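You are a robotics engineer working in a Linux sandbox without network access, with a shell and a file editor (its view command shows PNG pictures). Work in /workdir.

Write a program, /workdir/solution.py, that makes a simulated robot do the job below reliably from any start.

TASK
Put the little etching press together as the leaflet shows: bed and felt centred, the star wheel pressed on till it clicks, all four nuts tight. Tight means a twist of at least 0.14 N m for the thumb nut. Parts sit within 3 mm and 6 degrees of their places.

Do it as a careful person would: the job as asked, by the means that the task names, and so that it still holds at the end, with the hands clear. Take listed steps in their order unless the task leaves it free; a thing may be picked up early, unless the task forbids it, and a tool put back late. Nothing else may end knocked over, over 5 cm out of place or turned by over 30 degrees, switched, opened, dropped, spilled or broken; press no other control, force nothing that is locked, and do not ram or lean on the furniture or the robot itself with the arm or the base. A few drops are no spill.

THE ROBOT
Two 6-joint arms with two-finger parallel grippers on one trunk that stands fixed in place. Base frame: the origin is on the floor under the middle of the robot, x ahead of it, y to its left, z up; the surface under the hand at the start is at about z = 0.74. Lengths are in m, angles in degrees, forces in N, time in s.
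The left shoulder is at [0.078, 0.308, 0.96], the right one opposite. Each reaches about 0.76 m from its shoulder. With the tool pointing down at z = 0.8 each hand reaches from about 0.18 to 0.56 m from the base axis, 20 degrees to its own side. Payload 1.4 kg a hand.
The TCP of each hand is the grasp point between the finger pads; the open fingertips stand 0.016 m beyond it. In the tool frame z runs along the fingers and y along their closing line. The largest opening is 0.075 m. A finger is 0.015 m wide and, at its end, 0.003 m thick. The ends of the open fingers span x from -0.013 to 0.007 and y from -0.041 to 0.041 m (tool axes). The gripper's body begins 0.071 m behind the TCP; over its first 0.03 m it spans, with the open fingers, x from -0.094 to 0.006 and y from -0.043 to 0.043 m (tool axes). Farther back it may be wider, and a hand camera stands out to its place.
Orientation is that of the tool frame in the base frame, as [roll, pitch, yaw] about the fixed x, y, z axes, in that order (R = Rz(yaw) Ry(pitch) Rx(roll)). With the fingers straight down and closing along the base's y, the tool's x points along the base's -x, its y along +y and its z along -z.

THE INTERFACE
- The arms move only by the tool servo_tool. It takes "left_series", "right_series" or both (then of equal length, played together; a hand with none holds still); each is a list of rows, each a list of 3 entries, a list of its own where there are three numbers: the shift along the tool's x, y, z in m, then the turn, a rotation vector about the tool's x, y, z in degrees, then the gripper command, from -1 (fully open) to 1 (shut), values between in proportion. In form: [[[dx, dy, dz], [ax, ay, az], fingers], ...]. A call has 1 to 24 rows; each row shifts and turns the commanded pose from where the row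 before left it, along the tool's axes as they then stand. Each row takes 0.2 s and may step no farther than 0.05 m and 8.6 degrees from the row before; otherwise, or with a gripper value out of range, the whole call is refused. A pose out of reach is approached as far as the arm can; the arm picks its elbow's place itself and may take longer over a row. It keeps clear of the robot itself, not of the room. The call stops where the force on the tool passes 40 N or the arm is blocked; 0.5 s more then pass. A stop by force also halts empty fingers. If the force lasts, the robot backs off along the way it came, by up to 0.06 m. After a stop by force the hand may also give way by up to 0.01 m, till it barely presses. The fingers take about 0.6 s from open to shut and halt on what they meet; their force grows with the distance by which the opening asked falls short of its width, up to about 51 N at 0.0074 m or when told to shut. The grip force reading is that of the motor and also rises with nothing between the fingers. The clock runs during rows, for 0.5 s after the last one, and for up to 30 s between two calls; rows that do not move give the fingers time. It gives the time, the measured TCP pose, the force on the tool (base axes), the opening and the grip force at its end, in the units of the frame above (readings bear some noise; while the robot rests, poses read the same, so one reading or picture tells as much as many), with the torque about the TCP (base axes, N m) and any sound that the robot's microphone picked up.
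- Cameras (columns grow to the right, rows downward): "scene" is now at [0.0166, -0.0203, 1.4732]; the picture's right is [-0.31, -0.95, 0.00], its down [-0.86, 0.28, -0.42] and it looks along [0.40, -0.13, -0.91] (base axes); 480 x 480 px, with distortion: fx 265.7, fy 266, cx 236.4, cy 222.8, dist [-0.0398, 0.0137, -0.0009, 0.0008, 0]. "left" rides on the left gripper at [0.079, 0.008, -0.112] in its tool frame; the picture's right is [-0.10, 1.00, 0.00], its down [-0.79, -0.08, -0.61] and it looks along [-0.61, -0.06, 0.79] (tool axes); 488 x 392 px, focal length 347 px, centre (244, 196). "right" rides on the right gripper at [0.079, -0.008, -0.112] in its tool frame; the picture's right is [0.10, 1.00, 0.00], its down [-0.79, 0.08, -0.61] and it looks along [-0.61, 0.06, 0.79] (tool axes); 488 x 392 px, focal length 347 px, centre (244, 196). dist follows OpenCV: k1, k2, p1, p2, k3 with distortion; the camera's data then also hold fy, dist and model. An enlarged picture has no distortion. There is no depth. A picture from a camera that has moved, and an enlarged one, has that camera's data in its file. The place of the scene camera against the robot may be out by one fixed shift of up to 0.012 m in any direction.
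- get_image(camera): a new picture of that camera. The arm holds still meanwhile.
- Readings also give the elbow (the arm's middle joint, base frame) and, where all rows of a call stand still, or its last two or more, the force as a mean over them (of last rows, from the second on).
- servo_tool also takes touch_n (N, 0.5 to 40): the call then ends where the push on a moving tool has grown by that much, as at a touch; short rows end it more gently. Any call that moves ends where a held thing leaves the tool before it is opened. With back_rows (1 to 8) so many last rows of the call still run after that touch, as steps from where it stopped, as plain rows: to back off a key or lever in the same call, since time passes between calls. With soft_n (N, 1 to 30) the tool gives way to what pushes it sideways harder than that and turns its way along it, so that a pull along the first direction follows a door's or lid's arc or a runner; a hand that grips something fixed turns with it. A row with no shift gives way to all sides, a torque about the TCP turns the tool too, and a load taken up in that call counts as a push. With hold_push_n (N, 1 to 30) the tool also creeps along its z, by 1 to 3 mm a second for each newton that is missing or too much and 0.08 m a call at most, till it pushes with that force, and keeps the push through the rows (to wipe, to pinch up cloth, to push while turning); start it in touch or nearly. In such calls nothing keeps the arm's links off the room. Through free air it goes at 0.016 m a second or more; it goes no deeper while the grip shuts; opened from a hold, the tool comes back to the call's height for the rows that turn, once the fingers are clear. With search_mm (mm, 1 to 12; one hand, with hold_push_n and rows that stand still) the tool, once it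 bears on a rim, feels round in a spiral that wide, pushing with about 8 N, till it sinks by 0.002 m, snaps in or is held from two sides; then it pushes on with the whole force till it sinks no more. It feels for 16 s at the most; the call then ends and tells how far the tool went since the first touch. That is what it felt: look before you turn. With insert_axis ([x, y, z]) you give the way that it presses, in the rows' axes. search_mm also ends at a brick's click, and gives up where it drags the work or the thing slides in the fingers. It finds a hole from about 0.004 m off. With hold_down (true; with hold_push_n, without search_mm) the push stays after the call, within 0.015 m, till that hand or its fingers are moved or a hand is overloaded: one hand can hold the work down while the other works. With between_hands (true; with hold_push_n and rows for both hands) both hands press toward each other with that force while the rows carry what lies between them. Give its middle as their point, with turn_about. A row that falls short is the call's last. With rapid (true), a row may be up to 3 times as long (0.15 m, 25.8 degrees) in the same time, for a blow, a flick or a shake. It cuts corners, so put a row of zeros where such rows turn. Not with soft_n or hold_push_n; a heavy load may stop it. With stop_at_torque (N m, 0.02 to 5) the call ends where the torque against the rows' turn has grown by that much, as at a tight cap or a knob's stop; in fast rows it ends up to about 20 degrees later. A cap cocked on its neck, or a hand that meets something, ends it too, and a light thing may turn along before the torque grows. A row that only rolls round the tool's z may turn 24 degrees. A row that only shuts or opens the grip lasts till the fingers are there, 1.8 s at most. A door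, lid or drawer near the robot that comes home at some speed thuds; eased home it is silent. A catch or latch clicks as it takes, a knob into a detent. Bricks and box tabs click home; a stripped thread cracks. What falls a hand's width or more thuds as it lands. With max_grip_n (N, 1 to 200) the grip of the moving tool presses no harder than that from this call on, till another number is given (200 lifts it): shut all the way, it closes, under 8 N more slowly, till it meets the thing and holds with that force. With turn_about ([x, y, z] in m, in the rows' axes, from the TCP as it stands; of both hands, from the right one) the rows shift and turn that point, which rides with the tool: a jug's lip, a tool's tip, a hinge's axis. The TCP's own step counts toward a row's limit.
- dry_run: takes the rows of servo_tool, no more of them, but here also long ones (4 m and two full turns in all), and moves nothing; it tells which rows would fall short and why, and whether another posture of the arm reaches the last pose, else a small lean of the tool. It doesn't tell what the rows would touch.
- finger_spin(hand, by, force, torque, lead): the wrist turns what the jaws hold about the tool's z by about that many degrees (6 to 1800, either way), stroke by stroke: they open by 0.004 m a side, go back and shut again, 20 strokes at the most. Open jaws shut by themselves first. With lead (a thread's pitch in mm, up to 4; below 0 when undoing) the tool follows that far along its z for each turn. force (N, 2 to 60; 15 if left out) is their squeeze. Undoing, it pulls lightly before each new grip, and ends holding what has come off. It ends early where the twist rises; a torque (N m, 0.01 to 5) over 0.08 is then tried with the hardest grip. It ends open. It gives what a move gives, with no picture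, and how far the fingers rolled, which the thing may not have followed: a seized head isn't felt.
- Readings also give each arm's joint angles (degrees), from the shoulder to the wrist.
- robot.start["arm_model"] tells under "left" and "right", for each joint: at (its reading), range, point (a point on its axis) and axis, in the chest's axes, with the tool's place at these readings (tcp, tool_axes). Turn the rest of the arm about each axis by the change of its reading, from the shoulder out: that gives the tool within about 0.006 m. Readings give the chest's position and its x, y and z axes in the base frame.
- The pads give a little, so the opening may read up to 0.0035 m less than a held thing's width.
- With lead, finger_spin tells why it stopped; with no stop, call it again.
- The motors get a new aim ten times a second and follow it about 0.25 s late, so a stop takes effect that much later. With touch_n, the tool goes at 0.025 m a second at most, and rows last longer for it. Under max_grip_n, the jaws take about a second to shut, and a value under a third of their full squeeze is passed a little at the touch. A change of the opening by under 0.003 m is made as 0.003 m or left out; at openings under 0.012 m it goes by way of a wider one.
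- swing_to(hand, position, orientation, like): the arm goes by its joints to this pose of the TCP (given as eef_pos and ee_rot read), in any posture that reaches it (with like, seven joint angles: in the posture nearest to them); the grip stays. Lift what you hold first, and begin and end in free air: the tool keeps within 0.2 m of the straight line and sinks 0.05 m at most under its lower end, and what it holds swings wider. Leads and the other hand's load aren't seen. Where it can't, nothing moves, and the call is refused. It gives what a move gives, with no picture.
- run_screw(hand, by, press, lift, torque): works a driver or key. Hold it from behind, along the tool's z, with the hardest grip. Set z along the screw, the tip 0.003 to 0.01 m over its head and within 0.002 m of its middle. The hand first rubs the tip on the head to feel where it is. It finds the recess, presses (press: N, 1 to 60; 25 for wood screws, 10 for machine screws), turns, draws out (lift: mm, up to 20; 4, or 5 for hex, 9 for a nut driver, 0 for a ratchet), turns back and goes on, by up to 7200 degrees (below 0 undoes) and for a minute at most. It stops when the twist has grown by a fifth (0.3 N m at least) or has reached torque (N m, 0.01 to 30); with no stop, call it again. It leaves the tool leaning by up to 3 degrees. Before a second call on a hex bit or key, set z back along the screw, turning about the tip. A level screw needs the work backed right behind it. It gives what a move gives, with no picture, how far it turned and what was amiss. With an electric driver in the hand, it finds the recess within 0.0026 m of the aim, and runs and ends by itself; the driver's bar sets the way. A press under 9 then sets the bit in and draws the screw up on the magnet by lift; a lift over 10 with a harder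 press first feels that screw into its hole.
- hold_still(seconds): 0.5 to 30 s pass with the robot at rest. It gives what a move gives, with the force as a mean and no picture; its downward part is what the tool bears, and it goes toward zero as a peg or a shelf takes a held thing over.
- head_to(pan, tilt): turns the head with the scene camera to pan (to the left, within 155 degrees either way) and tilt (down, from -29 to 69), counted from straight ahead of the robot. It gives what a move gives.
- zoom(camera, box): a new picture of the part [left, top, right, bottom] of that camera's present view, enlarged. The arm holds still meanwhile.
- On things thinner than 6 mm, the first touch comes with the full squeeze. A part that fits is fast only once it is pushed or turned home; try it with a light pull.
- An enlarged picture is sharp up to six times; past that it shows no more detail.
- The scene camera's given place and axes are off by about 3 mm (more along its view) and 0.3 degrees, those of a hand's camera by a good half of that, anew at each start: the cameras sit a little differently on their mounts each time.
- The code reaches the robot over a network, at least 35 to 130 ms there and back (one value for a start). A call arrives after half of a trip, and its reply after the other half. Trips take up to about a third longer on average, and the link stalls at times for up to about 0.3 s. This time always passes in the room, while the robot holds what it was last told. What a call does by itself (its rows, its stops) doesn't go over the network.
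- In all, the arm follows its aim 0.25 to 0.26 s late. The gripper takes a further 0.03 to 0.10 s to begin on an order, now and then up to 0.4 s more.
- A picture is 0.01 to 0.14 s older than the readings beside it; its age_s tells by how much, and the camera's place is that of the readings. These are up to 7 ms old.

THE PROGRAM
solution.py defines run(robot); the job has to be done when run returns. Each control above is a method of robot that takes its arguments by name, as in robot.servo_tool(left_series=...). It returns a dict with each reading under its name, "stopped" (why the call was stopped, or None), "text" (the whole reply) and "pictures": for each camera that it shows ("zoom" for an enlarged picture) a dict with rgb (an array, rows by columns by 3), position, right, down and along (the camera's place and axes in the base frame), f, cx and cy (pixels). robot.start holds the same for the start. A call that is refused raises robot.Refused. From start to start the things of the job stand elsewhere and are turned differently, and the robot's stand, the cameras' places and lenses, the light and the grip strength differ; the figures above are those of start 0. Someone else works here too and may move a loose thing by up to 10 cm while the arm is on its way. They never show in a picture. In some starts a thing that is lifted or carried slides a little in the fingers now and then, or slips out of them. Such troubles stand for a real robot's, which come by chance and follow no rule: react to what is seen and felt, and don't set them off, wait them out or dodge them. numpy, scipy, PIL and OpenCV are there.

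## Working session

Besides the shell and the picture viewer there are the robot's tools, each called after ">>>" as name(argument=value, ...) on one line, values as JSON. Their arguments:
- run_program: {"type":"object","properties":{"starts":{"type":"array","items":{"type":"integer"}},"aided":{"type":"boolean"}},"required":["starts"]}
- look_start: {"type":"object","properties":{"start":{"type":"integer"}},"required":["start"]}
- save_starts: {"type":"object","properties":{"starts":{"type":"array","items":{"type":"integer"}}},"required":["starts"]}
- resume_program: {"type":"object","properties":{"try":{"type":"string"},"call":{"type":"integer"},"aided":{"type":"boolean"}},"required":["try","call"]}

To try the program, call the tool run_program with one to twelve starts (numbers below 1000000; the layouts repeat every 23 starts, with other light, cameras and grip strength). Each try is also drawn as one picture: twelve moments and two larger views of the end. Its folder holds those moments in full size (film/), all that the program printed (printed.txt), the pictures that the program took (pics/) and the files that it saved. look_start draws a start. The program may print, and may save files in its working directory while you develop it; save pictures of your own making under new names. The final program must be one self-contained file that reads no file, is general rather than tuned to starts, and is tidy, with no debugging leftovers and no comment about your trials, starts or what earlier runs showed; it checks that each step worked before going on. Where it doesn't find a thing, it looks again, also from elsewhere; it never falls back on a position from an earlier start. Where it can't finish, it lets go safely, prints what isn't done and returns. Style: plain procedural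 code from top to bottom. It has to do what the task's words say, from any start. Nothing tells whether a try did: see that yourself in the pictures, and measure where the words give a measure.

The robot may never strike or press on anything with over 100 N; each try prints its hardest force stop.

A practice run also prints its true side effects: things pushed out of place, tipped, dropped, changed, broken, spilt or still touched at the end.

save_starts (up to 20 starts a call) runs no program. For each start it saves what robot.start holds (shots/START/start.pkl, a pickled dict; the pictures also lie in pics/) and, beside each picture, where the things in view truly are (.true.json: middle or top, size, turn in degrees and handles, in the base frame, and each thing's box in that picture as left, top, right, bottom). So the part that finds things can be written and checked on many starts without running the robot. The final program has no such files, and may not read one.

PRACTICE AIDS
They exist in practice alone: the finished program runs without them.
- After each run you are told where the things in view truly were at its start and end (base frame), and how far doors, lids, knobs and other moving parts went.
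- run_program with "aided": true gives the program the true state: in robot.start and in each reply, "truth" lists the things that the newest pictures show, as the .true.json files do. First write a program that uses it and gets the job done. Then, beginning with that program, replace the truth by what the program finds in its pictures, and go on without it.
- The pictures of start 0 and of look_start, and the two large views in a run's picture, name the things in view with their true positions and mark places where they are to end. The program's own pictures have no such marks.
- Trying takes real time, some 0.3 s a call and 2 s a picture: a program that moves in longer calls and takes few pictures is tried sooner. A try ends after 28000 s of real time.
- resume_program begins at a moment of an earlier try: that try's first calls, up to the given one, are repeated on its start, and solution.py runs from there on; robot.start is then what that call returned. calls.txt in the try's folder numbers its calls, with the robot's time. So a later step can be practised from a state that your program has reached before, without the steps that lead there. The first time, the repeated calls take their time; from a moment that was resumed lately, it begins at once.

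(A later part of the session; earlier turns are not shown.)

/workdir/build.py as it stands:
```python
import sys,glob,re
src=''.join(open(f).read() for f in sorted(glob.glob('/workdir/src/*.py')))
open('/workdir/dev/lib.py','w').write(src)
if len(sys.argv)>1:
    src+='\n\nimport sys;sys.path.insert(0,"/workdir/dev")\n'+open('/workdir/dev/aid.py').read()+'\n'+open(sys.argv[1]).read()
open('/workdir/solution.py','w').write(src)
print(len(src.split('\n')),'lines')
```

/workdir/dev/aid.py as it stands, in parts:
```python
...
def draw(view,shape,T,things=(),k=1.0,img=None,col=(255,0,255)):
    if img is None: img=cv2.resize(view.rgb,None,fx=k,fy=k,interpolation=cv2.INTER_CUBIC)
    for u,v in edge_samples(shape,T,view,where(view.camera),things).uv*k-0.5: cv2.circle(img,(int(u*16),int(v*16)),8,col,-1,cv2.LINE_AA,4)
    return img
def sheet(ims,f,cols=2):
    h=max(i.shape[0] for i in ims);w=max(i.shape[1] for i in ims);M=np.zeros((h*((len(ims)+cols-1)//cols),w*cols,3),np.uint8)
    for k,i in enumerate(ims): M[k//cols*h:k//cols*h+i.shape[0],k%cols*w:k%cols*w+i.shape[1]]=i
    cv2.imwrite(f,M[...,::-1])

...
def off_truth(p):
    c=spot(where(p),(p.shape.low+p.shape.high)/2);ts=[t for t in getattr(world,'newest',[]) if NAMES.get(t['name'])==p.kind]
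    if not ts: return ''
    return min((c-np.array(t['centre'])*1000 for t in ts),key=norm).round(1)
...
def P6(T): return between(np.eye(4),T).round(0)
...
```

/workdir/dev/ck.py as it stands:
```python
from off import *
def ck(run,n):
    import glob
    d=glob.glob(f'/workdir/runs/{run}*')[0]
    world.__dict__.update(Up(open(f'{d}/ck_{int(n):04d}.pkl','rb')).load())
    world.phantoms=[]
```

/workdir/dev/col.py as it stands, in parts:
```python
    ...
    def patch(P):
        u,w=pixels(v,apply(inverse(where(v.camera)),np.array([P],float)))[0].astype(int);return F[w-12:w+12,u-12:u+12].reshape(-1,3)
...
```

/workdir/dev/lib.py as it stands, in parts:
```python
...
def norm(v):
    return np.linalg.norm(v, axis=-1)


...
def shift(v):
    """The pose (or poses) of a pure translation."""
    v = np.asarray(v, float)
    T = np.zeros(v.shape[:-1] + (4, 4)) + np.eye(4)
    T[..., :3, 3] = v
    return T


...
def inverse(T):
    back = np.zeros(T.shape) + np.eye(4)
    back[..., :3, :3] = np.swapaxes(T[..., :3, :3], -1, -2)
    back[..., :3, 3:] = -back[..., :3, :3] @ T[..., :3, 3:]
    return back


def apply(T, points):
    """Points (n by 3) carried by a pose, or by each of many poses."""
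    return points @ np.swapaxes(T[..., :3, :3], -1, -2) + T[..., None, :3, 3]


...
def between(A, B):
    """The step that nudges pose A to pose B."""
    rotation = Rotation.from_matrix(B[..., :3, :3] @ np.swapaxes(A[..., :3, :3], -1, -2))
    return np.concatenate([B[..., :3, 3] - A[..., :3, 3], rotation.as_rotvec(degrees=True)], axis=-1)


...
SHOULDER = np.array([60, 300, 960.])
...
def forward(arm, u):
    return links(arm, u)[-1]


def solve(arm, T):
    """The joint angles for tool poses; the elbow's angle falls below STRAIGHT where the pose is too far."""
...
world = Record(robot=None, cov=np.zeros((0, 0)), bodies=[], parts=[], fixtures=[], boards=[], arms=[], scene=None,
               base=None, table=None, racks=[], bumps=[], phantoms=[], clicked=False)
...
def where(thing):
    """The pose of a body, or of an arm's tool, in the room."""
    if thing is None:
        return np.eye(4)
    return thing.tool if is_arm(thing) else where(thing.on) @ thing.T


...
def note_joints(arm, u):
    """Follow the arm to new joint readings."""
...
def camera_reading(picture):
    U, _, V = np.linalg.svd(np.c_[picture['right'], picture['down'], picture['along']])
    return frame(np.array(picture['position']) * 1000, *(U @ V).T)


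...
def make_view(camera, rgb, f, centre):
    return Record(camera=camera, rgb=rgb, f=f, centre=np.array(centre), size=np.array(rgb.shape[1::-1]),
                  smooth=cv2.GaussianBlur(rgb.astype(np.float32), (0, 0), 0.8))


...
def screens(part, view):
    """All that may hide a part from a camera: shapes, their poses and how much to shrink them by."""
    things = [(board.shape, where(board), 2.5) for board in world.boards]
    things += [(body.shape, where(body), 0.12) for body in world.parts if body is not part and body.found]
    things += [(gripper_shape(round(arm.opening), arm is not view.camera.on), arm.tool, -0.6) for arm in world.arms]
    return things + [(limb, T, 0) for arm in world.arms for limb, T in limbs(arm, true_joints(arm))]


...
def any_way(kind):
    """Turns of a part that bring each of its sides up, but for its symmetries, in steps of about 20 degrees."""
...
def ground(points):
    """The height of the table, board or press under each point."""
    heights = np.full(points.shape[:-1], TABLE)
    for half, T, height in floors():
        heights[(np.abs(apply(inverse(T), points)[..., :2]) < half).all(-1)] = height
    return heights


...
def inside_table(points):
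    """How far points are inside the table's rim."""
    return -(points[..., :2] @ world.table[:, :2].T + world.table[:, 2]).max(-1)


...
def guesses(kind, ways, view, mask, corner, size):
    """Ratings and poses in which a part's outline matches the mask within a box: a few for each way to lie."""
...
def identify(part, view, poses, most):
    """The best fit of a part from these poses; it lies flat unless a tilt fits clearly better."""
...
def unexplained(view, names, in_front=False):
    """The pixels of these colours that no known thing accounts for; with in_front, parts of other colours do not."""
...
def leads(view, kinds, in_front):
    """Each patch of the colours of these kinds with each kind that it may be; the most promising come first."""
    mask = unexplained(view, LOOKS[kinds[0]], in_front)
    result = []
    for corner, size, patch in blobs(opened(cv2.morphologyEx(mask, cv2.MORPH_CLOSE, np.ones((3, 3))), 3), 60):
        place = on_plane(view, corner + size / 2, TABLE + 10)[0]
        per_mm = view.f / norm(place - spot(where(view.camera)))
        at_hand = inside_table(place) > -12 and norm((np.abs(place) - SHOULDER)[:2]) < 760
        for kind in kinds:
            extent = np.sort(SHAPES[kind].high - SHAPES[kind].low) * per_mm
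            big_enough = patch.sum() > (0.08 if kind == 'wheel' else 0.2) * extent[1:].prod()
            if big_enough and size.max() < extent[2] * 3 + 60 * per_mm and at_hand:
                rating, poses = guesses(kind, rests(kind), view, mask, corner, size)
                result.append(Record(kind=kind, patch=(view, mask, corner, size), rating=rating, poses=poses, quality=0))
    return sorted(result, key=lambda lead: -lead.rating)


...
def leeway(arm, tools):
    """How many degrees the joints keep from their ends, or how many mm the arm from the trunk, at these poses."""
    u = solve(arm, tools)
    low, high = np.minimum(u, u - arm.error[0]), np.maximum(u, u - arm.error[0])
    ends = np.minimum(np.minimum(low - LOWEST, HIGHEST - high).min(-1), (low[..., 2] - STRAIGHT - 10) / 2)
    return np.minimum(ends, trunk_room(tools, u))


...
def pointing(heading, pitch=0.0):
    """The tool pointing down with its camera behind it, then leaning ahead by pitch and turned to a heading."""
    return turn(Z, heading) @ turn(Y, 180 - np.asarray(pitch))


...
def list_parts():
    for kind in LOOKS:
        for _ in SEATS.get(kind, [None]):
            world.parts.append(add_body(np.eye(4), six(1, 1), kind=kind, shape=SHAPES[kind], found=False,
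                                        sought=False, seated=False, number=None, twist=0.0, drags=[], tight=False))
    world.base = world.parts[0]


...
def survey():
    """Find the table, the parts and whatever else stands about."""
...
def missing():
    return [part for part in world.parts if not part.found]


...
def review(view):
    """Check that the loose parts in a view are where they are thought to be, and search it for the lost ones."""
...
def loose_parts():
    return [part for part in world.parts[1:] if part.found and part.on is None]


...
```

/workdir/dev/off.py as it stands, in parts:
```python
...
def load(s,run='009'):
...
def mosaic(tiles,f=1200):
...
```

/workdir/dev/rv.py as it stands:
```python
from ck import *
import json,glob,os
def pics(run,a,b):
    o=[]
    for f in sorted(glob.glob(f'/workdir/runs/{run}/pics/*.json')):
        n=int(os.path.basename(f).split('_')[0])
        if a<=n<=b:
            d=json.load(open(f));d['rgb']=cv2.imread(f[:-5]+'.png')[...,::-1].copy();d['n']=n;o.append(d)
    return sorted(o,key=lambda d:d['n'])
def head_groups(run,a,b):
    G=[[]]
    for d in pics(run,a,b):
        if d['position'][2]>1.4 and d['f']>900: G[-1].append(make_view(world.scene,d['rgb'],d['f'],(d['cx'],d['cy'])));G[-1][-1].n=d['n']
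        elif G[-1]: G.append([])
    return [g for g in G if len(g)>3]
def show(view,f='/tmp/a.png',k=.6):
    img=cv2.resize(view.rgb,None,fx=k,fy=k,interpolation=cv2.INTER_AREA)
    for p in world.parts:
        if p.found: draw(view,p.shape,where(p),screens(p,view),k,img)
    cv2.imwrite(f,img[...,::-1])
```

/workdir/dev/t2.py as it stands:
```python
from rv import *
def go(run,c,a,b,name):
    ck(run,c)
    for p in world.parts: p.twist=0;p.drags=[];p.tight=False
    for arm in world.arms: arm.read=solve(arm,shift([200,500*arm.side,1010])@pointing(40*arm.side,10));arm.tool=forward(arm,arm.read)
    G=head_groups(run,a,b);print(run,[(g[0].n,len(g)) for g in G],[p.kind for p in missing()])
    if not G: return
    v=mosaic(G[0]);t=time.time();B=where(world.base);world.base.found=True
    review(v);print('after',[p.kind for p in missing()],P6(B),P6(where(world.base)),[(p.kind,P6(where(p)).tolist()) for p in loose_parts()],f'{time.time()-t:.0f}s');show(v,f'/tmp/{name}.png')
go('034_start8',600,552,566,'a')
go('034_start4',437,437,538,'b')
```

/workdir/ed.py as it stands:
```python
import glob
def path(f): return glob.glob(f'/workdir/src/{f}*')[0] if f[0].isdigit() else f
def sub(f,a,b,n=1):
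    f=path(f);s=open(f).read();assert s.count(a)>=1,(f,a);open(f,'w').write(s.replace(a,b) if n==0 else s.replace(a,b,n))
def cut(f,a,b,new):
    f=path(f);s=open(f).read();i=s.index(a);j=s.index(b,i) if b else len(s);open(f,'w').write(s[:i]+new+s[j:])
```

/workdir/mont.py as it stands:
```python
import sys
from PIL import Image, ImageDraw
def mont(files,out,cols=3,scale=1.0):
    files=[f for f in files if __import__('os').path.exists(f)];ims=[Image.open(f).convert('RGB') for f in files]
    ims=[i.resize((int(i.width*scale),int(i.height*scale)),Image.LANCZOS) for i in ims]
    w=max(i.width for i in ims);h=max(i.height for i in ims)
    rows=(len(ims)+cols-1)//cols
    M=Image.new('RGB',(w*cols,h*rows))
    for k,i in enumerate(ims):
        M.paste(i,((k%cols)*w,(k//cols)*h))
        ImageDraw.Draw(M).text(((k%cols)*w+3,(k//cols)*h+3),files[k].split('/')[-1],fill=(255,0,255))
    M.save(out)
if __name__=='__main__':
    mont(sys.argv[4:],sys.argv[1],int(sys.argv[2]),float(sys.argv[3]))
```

View /tmp/m.png

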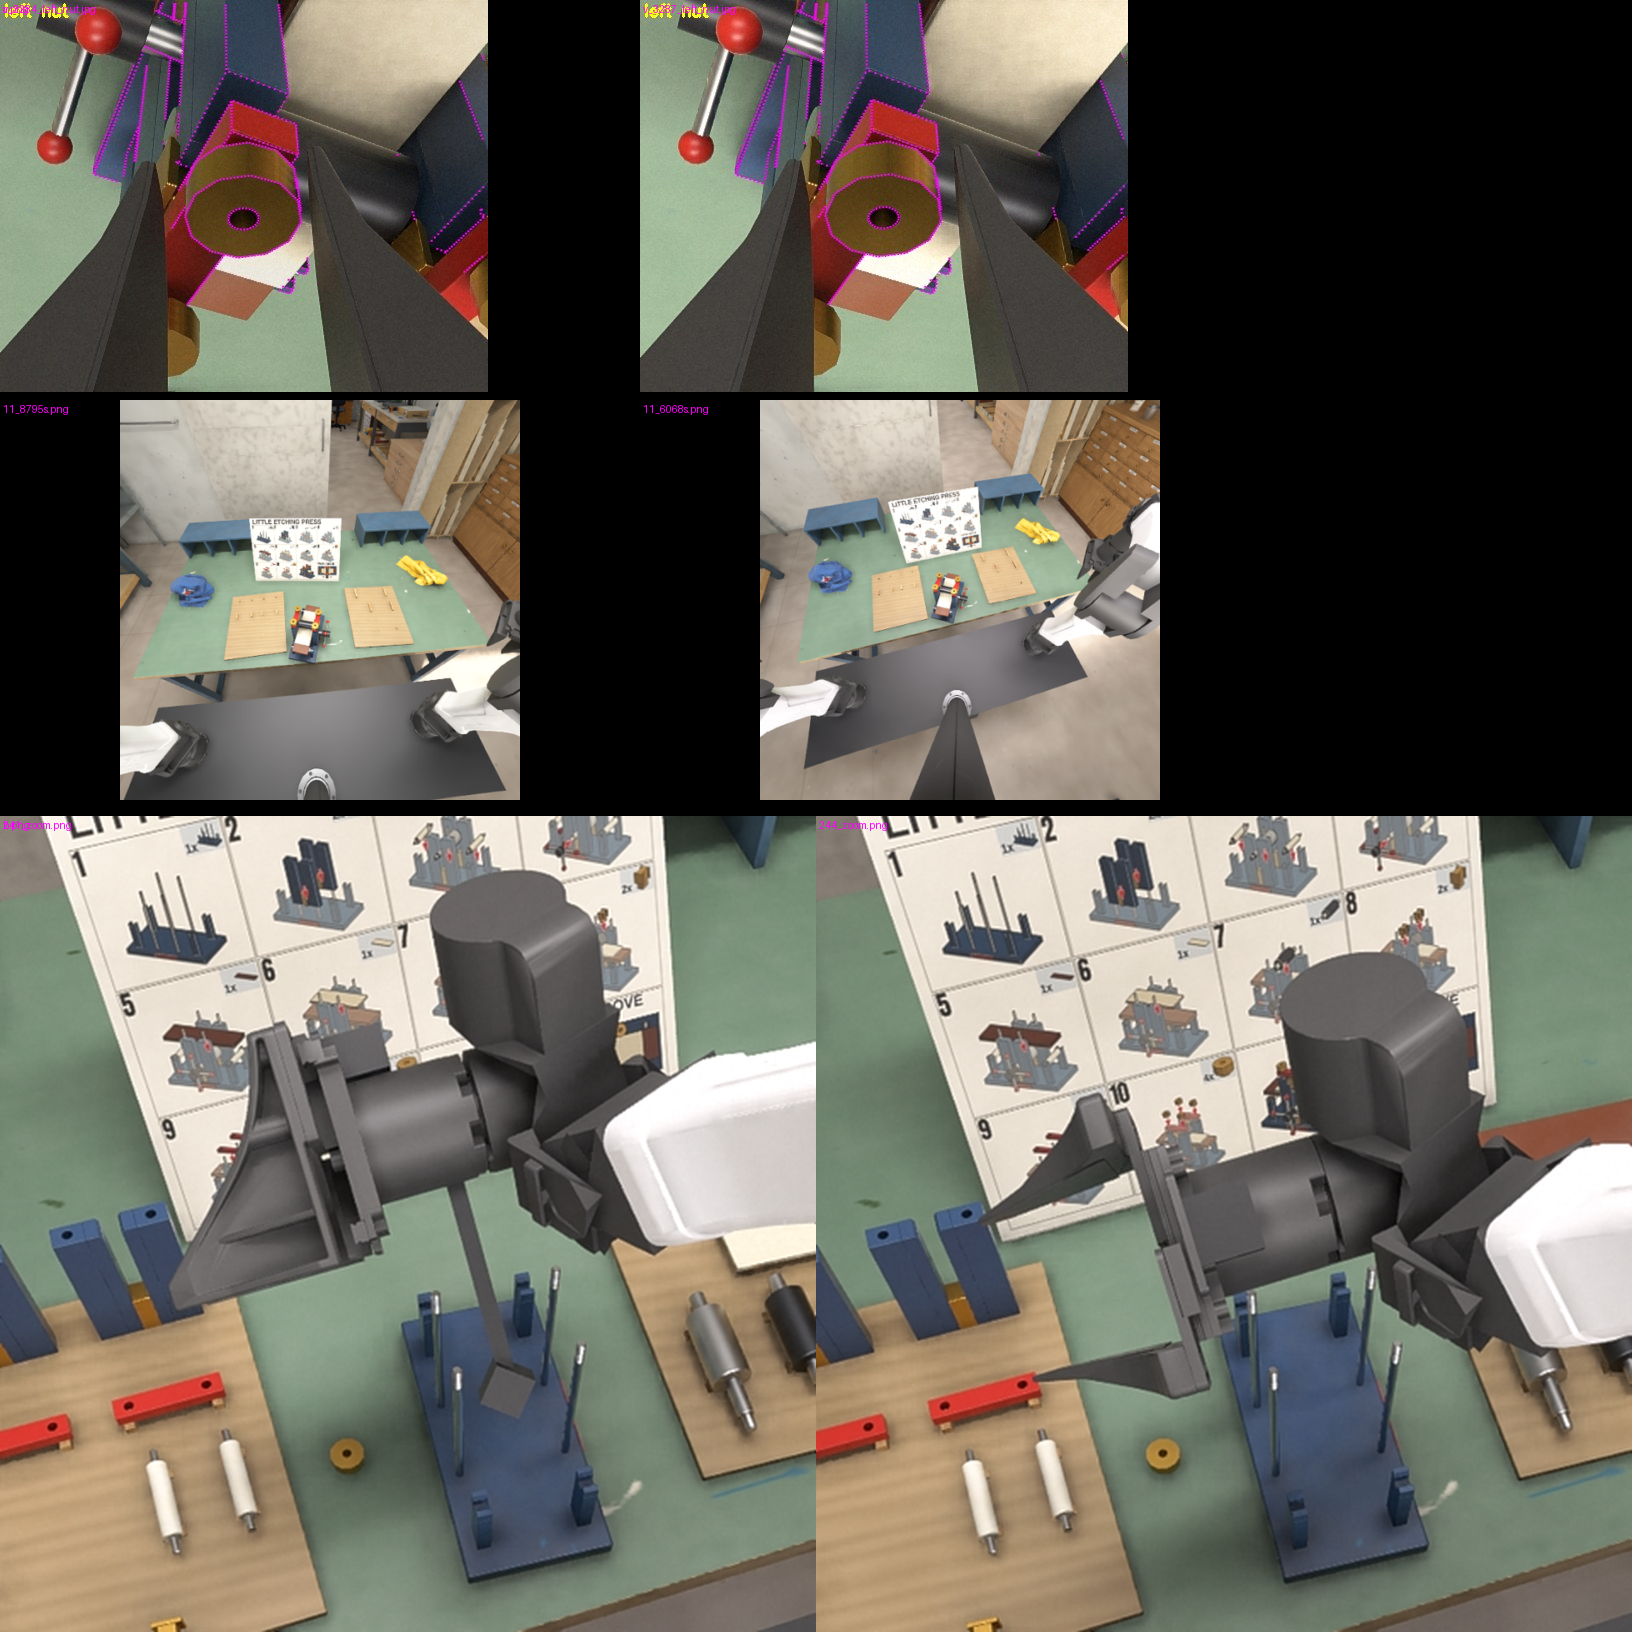

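```bash
cd /workdir/dev; rm -f /tmp/a.png /tmp/b.png /tmp/m.png; sed -i 's/v=mosaic/v=lib.mosaic/' t2.py; python3 t2.py && cd .. &&  python3 mont.py /tmp/m.png 1 0.8 /tmp/a.png /tmp/b.png
```

```text
034_start8 [(555, 11)] ['block']
after ['block'] [444. -20. 744.  -0.   0. -75.] [444. -20. 744.  -0.   0. -75.] [('bridge', [572.0, 278.0, 762.0, -1.0, -1.0, 91.0]), ('bridge', [573.0, 168.0, 761.0, -1.0, -2.0, 91.0]), ('nut', [398.0, 175.0, 756.0, -0.0, 0.0, 15.0]), ('nut', [441.0, -571.0, 748.0, 1.0, 1.0, 120.0]), ('nut', [487.0, 340.0, 756.0, -0.0, 0.0, 25.0]), ('nut', [431.0, 337.0, 756.0, -0.0, 0.0, 21.0])] 13s
034_start4 [(482, 21)] ['wheel']
after [] [381.  54. 744.  -0.   0. -96.] [456.  46. 747.  -0.   0. -96.] [('bed', [656.0, -192.0, 762.0, 0.0, 0.0, 90.0]), ('bridge', [500.0, 521.0, 746.0, 3.0, -4.0, 123.0]), ('bridge', [403.0, 619.0, 745.0, 1.0, -2.0, 121.0]), ('felt', [570.0, -219.0, 762.0, -0.0, -2.0, 91.0]), ('top', [485.0, -175.0, 764.0, -1.0, -0.0, 90.0]), ('wheel', [398.0, 53.0, 800.0, 33.0, -87.0, -43.0]), ('block', [450.0, 391.0, 762.0, -1.0, -2.0, 106.0]), ('block', [509.0, 438.0, 763.0, -0.0, -0.0, 151.0]), ('nut', [417.0, 438.0, 756.0, 0.0, -0.0, 27.0]), ('nut', [424.0, 273.0, 756.0, -0.0, -0.0, 25.0]), ('nut', [410.0, 355.0, 756.0, -0.0, -0.0, 1.0]), ('nut', [437.0, 543.0, 749.0, -0.0, 1.0, -150.0])] 11s
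```

View /tmp/m.png

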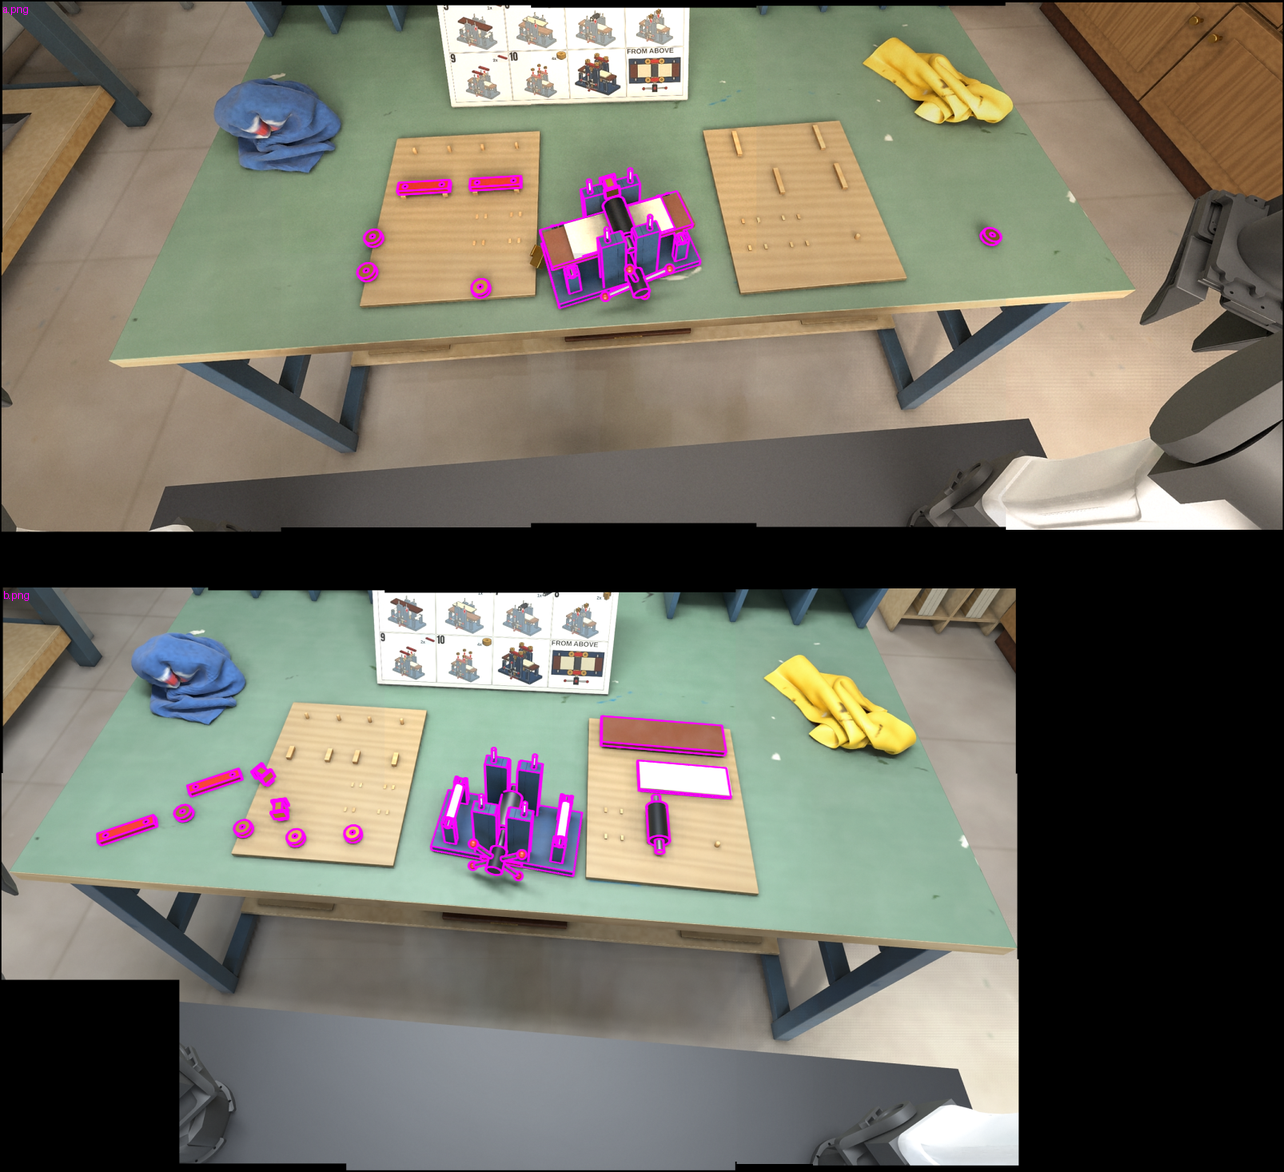

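```bash
cd /workdir/dev; cat >> rv.py <<'E'
def hand_view(d):
    best=None
    for arm in world.arms:
        u=solve(arm,camera_reading(d)@inverse(arm.camera.given))
        e=norm(between(forward(arm,u),camera_reading(d)@inverse(arm.camera.given)))
        if e<.5 and leeway(arm,forward(arm,u))>-5 and (best is None or arm.side*d['position'][1]>0): best=arm,u
    for a in world.arms: a.read=solve(a,shift([200,500*a.side,1010])@pointing(40*a.side,10));a.tool=forward(a,a.read)
    arm,u=best;note_joints(arm,u);return make_view(arm.camera,d['rgb'],d['f'],(d['cx'],d['cy']))
E
cat > t2.py <<'E'
from rv import *
ims=[]
for d in pics('034_start8',569,650):
    ck('034_start8',600)
    for p in world.parts: p.twist=0;p.drags=[];p.tight=False
    v=hand_view(d);t=time.time();review(v);print(d['n'],v.camera.name,[p.kind for p in missing()],[(p.kind,P6(where(p)).tolist()) for p in loose_parts() if p.kind=='block'],f'{time.time()-t:.0f}s')
    show(v,'/tmp/a.png',.8);ims.append(cv2.imread('/tmp/a.png')[...,::-1])
sheet(ims,'/tmp/m.png',4)
E
python3 t2.py
```

```text
569 left ['block'] [] 6s
574 right ['block'] [] 0s
579 left ['block'] [] 1s
585 left ['block'] [] 6s
590 right ['block'] [] 0s
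595 left ['block'] [] 11s
600 right ['block'] [] 1s
606 left ['block'] [] 1s
610 right ['block'] [] 6s
615 right ['nut'] [('block', [470.0, -657.0, 751.0, -113.0, -8.0, -111.0])] 8s
621 right ['block'] [] 7s
626 right ['nut'] [('block', [470.0, -653.0, 752.0, -112.0, -6.0, -107.0])] 9s
632 left ['block'] [] 0s
638 left ['block'] [] 17s
643 left ['block'] [] 1s
648 left ['block'] [] 4s
```

View /tmp/m.png

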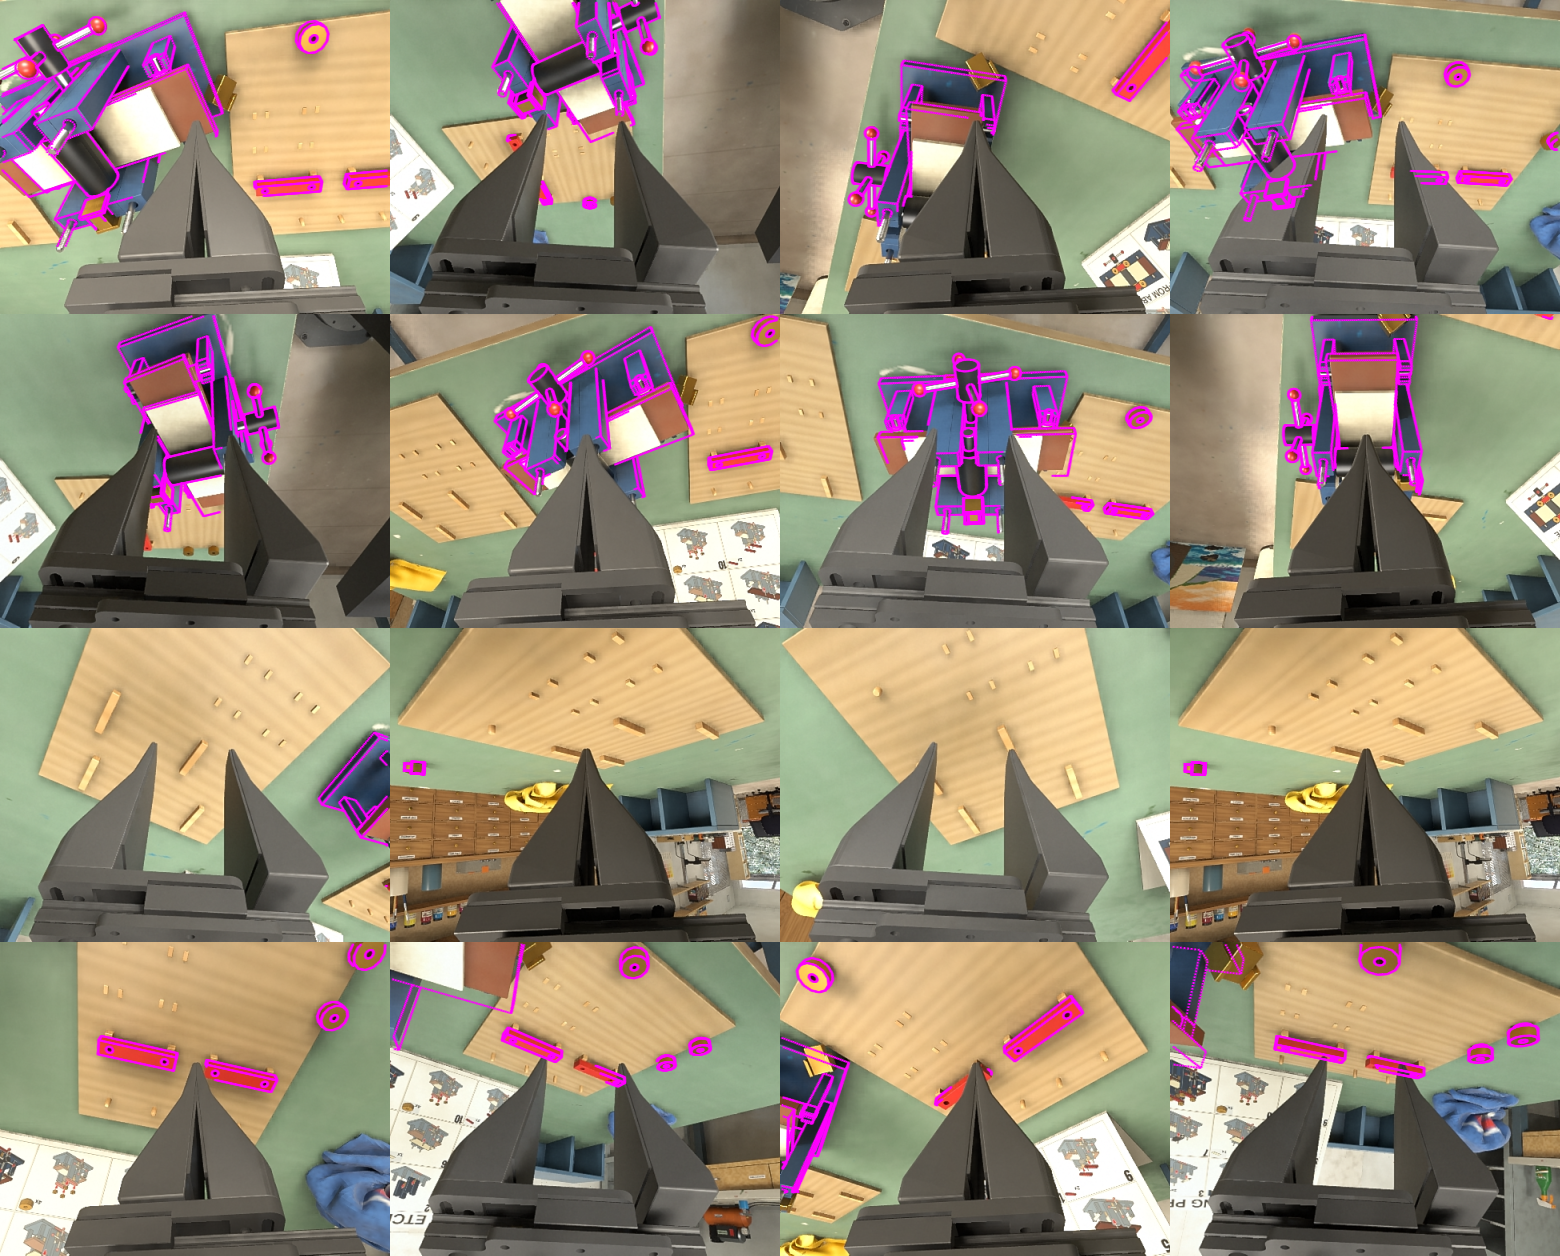

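```bash
cd /workdir/dev; cat > t2.py <<'E'
from rv import *
ims=[]
for n in (579,643,569):
    d=pics('034_start8',n,n)[0]
    ck('034_start8',600)
    v=hand_view(d);part=missing()[0]
    m=unexplained(v,'brass',True)
    L=leads(v,['block'],True);print(n,[(l.patch[2],l.patch[3],round(l.rating,2)) for l in L])
    img=v.rgb.copy();img[m>0]=(0,255,255)
    for l in L:
        r,poses=guesses('block',any_way('block'),*l.patch);b=identify(part,v,poses,12);print('  any',round(r,2),len(poses),round(b.quality,2),getattr(b,'score',0),P6(b.T) if b.quality else '')
        b2=identify(part,v,poses,60);print('  any60',round(b2.quality,2),getattr(b2,'score',0),P6(b2.T) if b2.quality else '')
        c=(l.patch[2]+l.patch[3]/2).astype(int);k=5
        def crop(im,k=1): 
            im=cv2.copyMakeBorder(im,40*k,40*k,40*k,40*k,0);return cv2.resize(im[c[1]*k:(c[1]+80)*k,c[0]*k:(c[0]+80)*k],(400,400),interpolation=cv2.INTER_CUBIC)
        ims+= [crop(v.rgb),crop(img),crop(draw(v,part.shape,b2.T,screens(part,v),5),5) if b2.quality else crop(v.rgb)]
sheet(ims,'/tmp/m.png',3)
E
python3 t2.py; grep -n "block" ../runs/034_start8/printed.txt | sed -n 1,400p | grep -v "see " | head -30 | cut -c1-190
```

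```text
579 [(array([234,  66], dtype=int32), array([40, 44], dtype=int32), 0.07)]
  any 0.13 0 0.0 0 
  any60 0.0 0 
643 [(array([ 24, 312], dtype=int32), array([17,  7], dtype=int32), 0.19), (array([ 31, 128], dtype=int32), array([37, 39], dtype=int32), 0.0)]
  any 0.23 0 0.0 0 
  any60 0.0 0 
  any 0.0 0 0.0 0 
  any60 0.0 0 
569 [(array([256,  94], dtype=int32), array([40, 44], dtype=int32), 0.45), (array([ 15, 278], dtype=int32), array([22, 28], dtype=int32), 0.19)]
  any 0.61 162 0.54 0.605495457904252 [414.  93. 812.  14.   1. -23.]
  any60 0.54 0.605495457904252 [414.  93. 812.  14.   1. -23.]
  any 0.27 0 0.0 0 
  any60 0.0 0 
17:[12 t7] register block q0.76 [411. 255. 763.  -0.  -0. 153.] 
18:[12 t7] register block q0.73 [524. 289. 763.  -0.  -0.  85.] 
747:[441 t836] grip block left True cost 3.2 open 22.1 hold [ -7.   0.  19.   0. 150.   0.] lean 31 
755:[446 t848] measure True block miss [  2.1  -1.5 -38.1  -0.   -1.2  -0.2] in hand [   2.    0.   19.   -0. -150.    1.] 
767:[449 t851] measure True block miss [  0.5   1.  -26.2   0.   -0.8  -0.4] in hand [   2.    0.   19.   -0. -150.    1.] 
779:[452 t854] measure True block miss [  0.8  -2.1 -22.2   0.5  -0.   -0.1] in hand [   3.    1.   19.   -0. -150.    1.] 
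796:[458 t865] measure True block miss [ -0.2   0.3 -17.1  -0.1  -0.   -0.2] in hand [   3.    1.   19.   -0. -149.    0.] 
804:[462 t875] measure True block miss [  1.9   0.3 -30.5   0.3  -0.1  -0. ] in hand [   3.    0.   18.   -0. -149.    0.] 
816:[467 t885] measure True block miss [  2.9   0.7 -24.8   0.5  -0.2   0.1] in hand [   3.    1.   18.   -0. -149.    0.] 
828:[470 t888] measure True block miss [  0.7   0.8 -20.4   0.1  -0.2   0.2] in hand [   3.    1.   18.   -0. -149.    0.] 
843:[476 t897] measure True block miss [ -1.3  -0.4 -12.5  -0.6  -0.3  -0.2] in hand [   4.    1.   18.   -1. -149.    0.] 
857:[480 t902] measure True block miss [  0.5  -0.7 -27.8   0.   -0.   -0.3] in hand [   3.    1.   18.   -0. -149.    0.] 
869:[483 t905] measure True block miss [ -0.5  -0.6 -23.5  -0.2   0.1   0. ] in hand [   3.    1.   18.   -0. -149.    0.] 
885:[489 t915] measure True block miss [-1.9 -0.4  0.7 -0.3  0.6 -0.1] in hand [   3.    1.   18.   -0. -149.    0.] 
898:[493 t919] measure True block miss [ 0.2 -0.1 -0.2  0.5  2.6  0.6] in hand  
899:[493 t919] release 0 [('block', array([ 0.2, -0.1, -0.2,  0.5,  2.6,  0.6]))] 
900:[493 t919] checkpoint block
907:[503 t938] grip block left True cost 2.4 open 21.8 hold [   5.    0.   16. -177.   -0.   31.] lean 20 
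912:[506 t946] TROUBLE the block slipped out of the left hand ['insert', 'travel', 'servo', 'lose_load']
913:Trouble: the block slipped out of the left hand
976:[600 t1265] TROUBLE a block is not to be found ['f', 'mount', 'advance', 'advance']
977:Trouble: a block is not to be found
1037:[693 t1580] TROUBLE a block is not to be found ['f', 'mount', 'advance', 'advance']
1038:Trouble: a block is not to be found
1099:[786 t1892] TROUBLE a block is not to be found ['f', 'mount', 'advance', 'advance']
1100:Trouble: a block is not to be found
1160:[879 t2206] TROUBLE a block is not to be found ['f', 'mount', 'advance', 'advance']
1161:Trouble: a block is not to be found
1221:[972 t2524] TROUBLE a block is not to be found ['f', 'mount', 'advance', 'advance']
1222:Trouble: a block is not to be found
```

View /tmp/m.png

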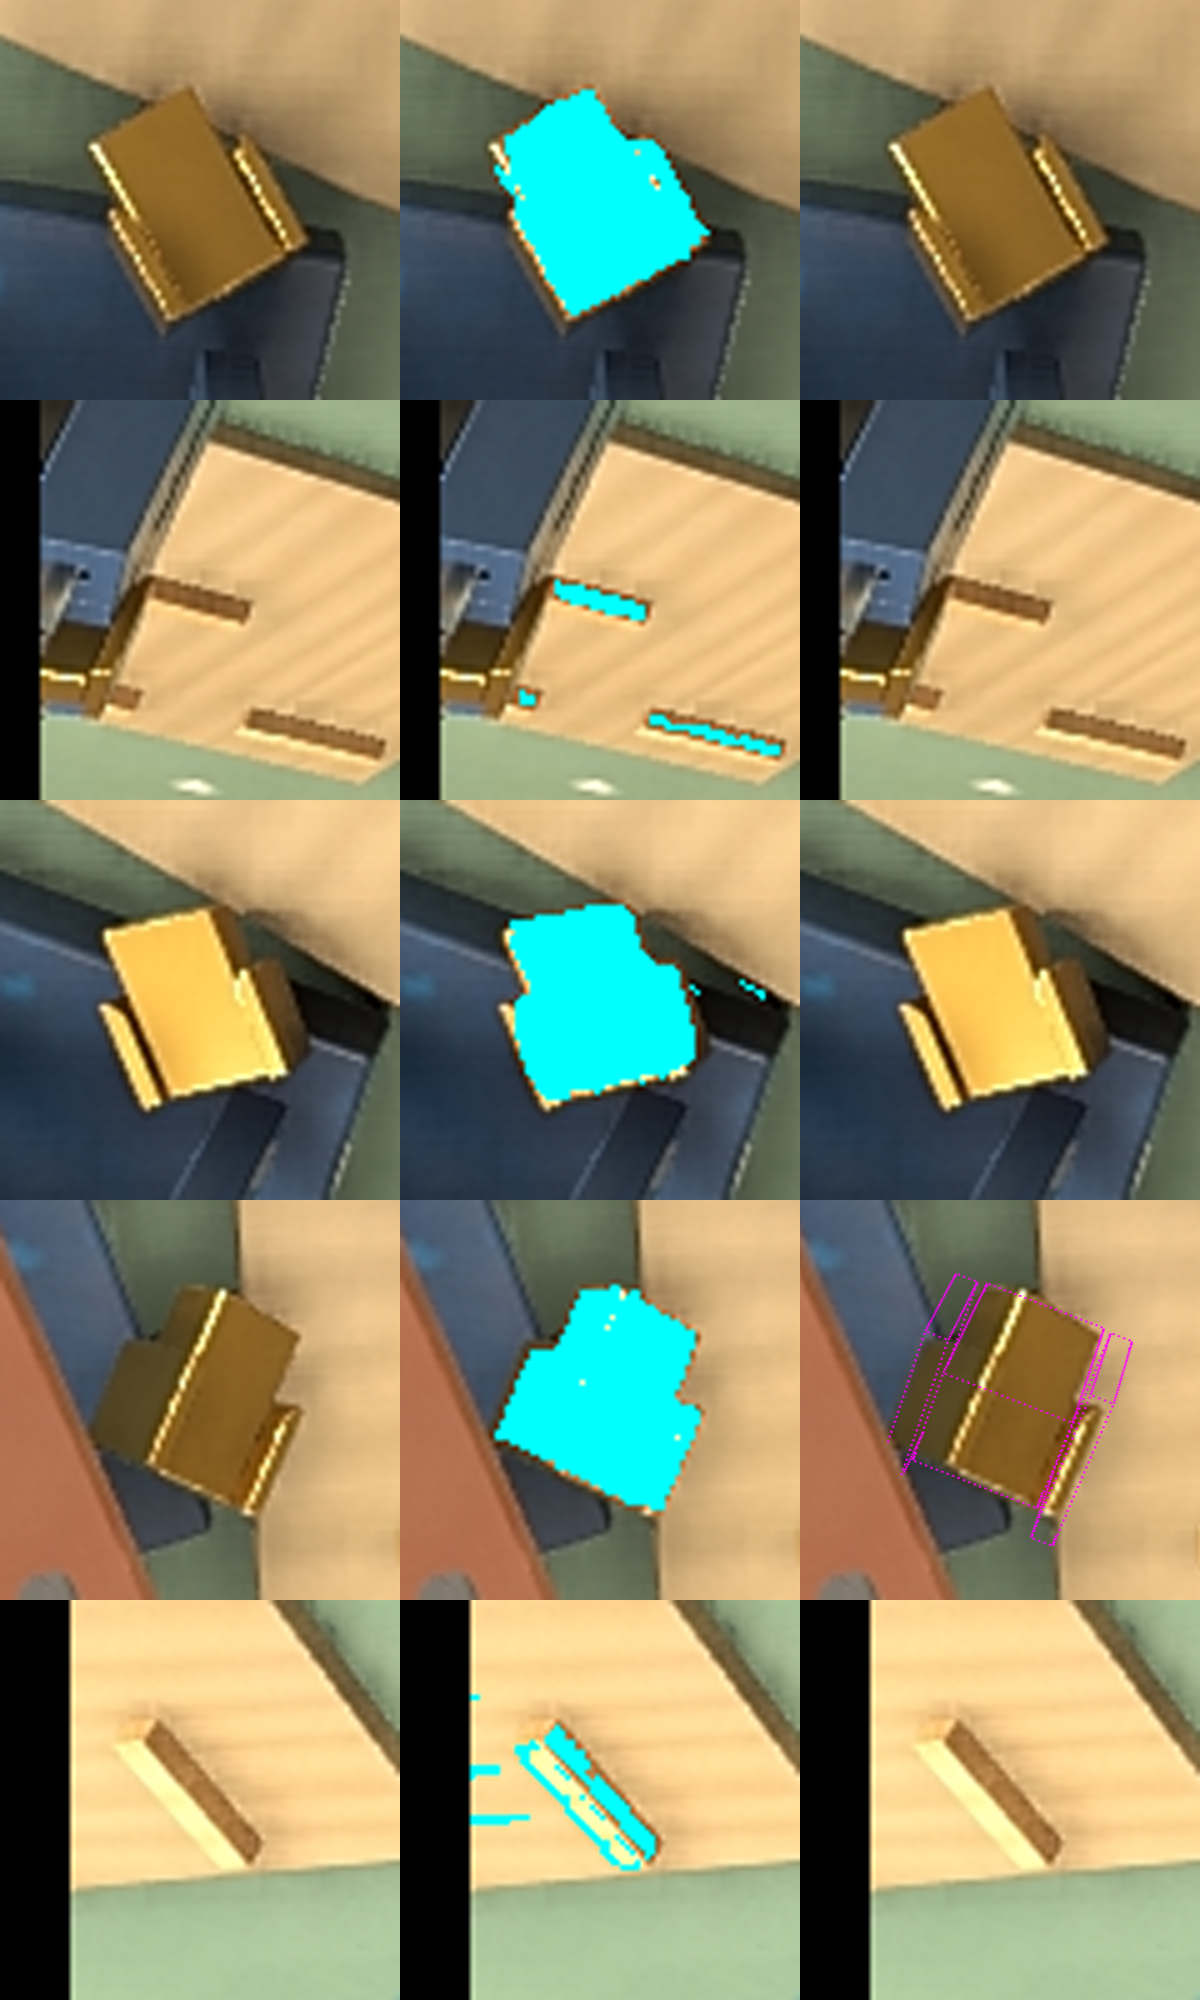

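```bash
cd /workdir; python3 - <<'E'
from ed import *
sub('55',"        heights[(np.abs(apply(inverse(T), points)[..., :2]) < half).all(-1)] = height",
"        heights[(np.abs(apply(inverse(T), points)[..., :2]) < half).all(-1) & (points[..., 2] > height - 20)] = height")
sub('55',"at_hand = inside_table(place) > -12 and norm((np.abs(place) - SHOULDER)[:2]) < 760","at_hand = inside_table(place) > -12 and norm((np.abs(place) - SHOULDER)[:2]) < 760 and per_mm > 0.7")
E
python3 build.py dev/x_go.py; cd dev; python3 t2.py
```

```text
3230 lines
579 [(array([234,  66], dtype=int32), array([40, 44], dtype=int32), 0.75)]
  any 0.82 168 0.76 0.8017989062059778 [438.  96. 763.  84. -19. 118.]
  any60 0.76 0.8017989062059778 [438.  96. 763.  84. -19. 118.]
643 [(array([ 31, 128], dtype=int32), array([37, 39], dtype=int32), 0.77)]
  any 0.88 150 0.78 0.8170441917334362 [437.  95. 761.  76.  -7. 114.]
  any60 0.78 0.8170441917334362 [437.  95. 761.  76.  -7. 114.]
569 [(array([256,  94], dtype=int32), array([40, 44], dtype=int32), 0.78)]
  any 0.84 168 0.78 0.8209833006492266 [437.  94. 764.  78. -11. 115.]
  any60 0.78 0.8236100967146308 [437.  94. 762.  78. -11. 115.]
```

View /tmp/m.png

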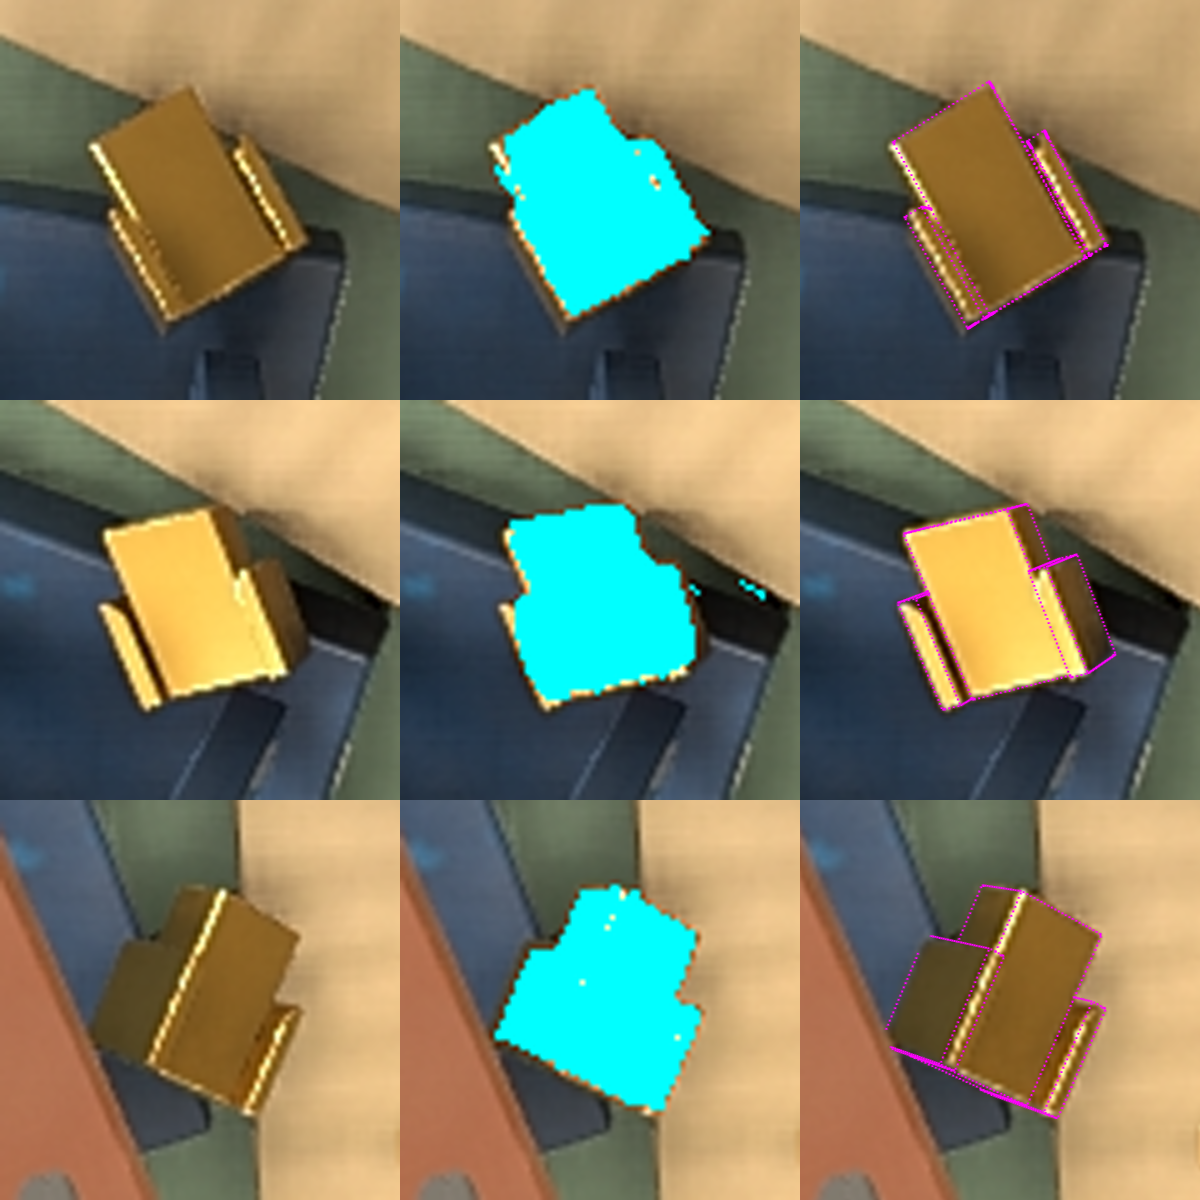

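```bash
cd /workdir/dev; ls ../runs | grep ^009 | tr '\n' ' '; cat > t3.py <<'E'
from off import *
for s in map(int,sys.argv[1:]):
    tiles,truth,wide=load(s);v=mosaic(tiles);list_parts();world.phantoms=[];t0=time.time()
    lib.park=lambda a:None;lib.overview=lambda:v
    try: survey()
    except Exception as e: print(s,'EXC',e);continue
    world.newest=truth
    print(s,[p.kind for p in missing()],[(p.kind,off_truth(p).tolist()) for p in world.parts if p.found and len(off_truth(p)) and norm(off_truth(p)[:2])>22],len(world.boards),len(world.fixtures),f'{time.time()-t0:.0f}s',flush=True)
E
S=$(ls ../runs | grep ^009 | sed 's/.*start//' | tr '\n' ' '); A=$(echo $S | cut -d' ' -f1-6); B=$(echo $S | cut -d' ' -f7-12); (python3 t3.py $A > /tmp/p1.txt 2>&1 &) ; python3 t3.py $B > /tmp/p2.txt 2>&1; sleep 20; cat /tmp/p1.txt /tmp/p2.txt
```

```text
009_start0 009_start10 009_start12 009_start13 009_start14 009_start16 009_start3 009_start7 0 [] [('nut', [176.1, 20.5, -7.1]), ('nut', [98.9, -219.9, -9.0])] 2 7 29s
10 [] [('nut', [-78.7, -48.3, -4.0]), ('nut', [-53.5, -187.9, -9.0])] 2 5 30s
12 [] [('nut', [9.1, -53.4, -0.0]), ('nut', [-72.3, -137.7, -4.0])] 2 4 26s
3 ['block'] [('base', [-82.3, -21.5, 0.2]), ('cheek', [-115.9, -47.5, -0.2]), ('cheek', [-109.9, -36.6, -0.2]), ('bed', [-81.0, -15.1, -6.0]), ('bridge', [-95.0, -31.2, -6.7]), ('bridge', [-100.3, -39.1, -7.2]), ('felt', [-68.8, -18.8, -4.7]), ('guide', [-67.4, -27.1, -0.0]), ('guide', [-88.8, 22.4, -0.0]), ('drive', [-62.6, -20.1, -0.1]), ('top', [-62.0, -20.8, -0.0]), ('wheel', [-47.8, -34.0, -7.1]), ('block', [57.8, -11.5, 13.0]), ('nut', [8.5, -29.1, 9.1]), ('nut', [-1.3, -76.0, 4.0]), ('nut', [4.5, -54.3, 8.3]), ('nut', [5.8, -37.3, 10.9])] 2 4 35s
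7 [] [('nut', [-89.3, -264.6, -9.0]), ('nut', [-53.2, 25.8, -6.3])] 2 4 33s
```

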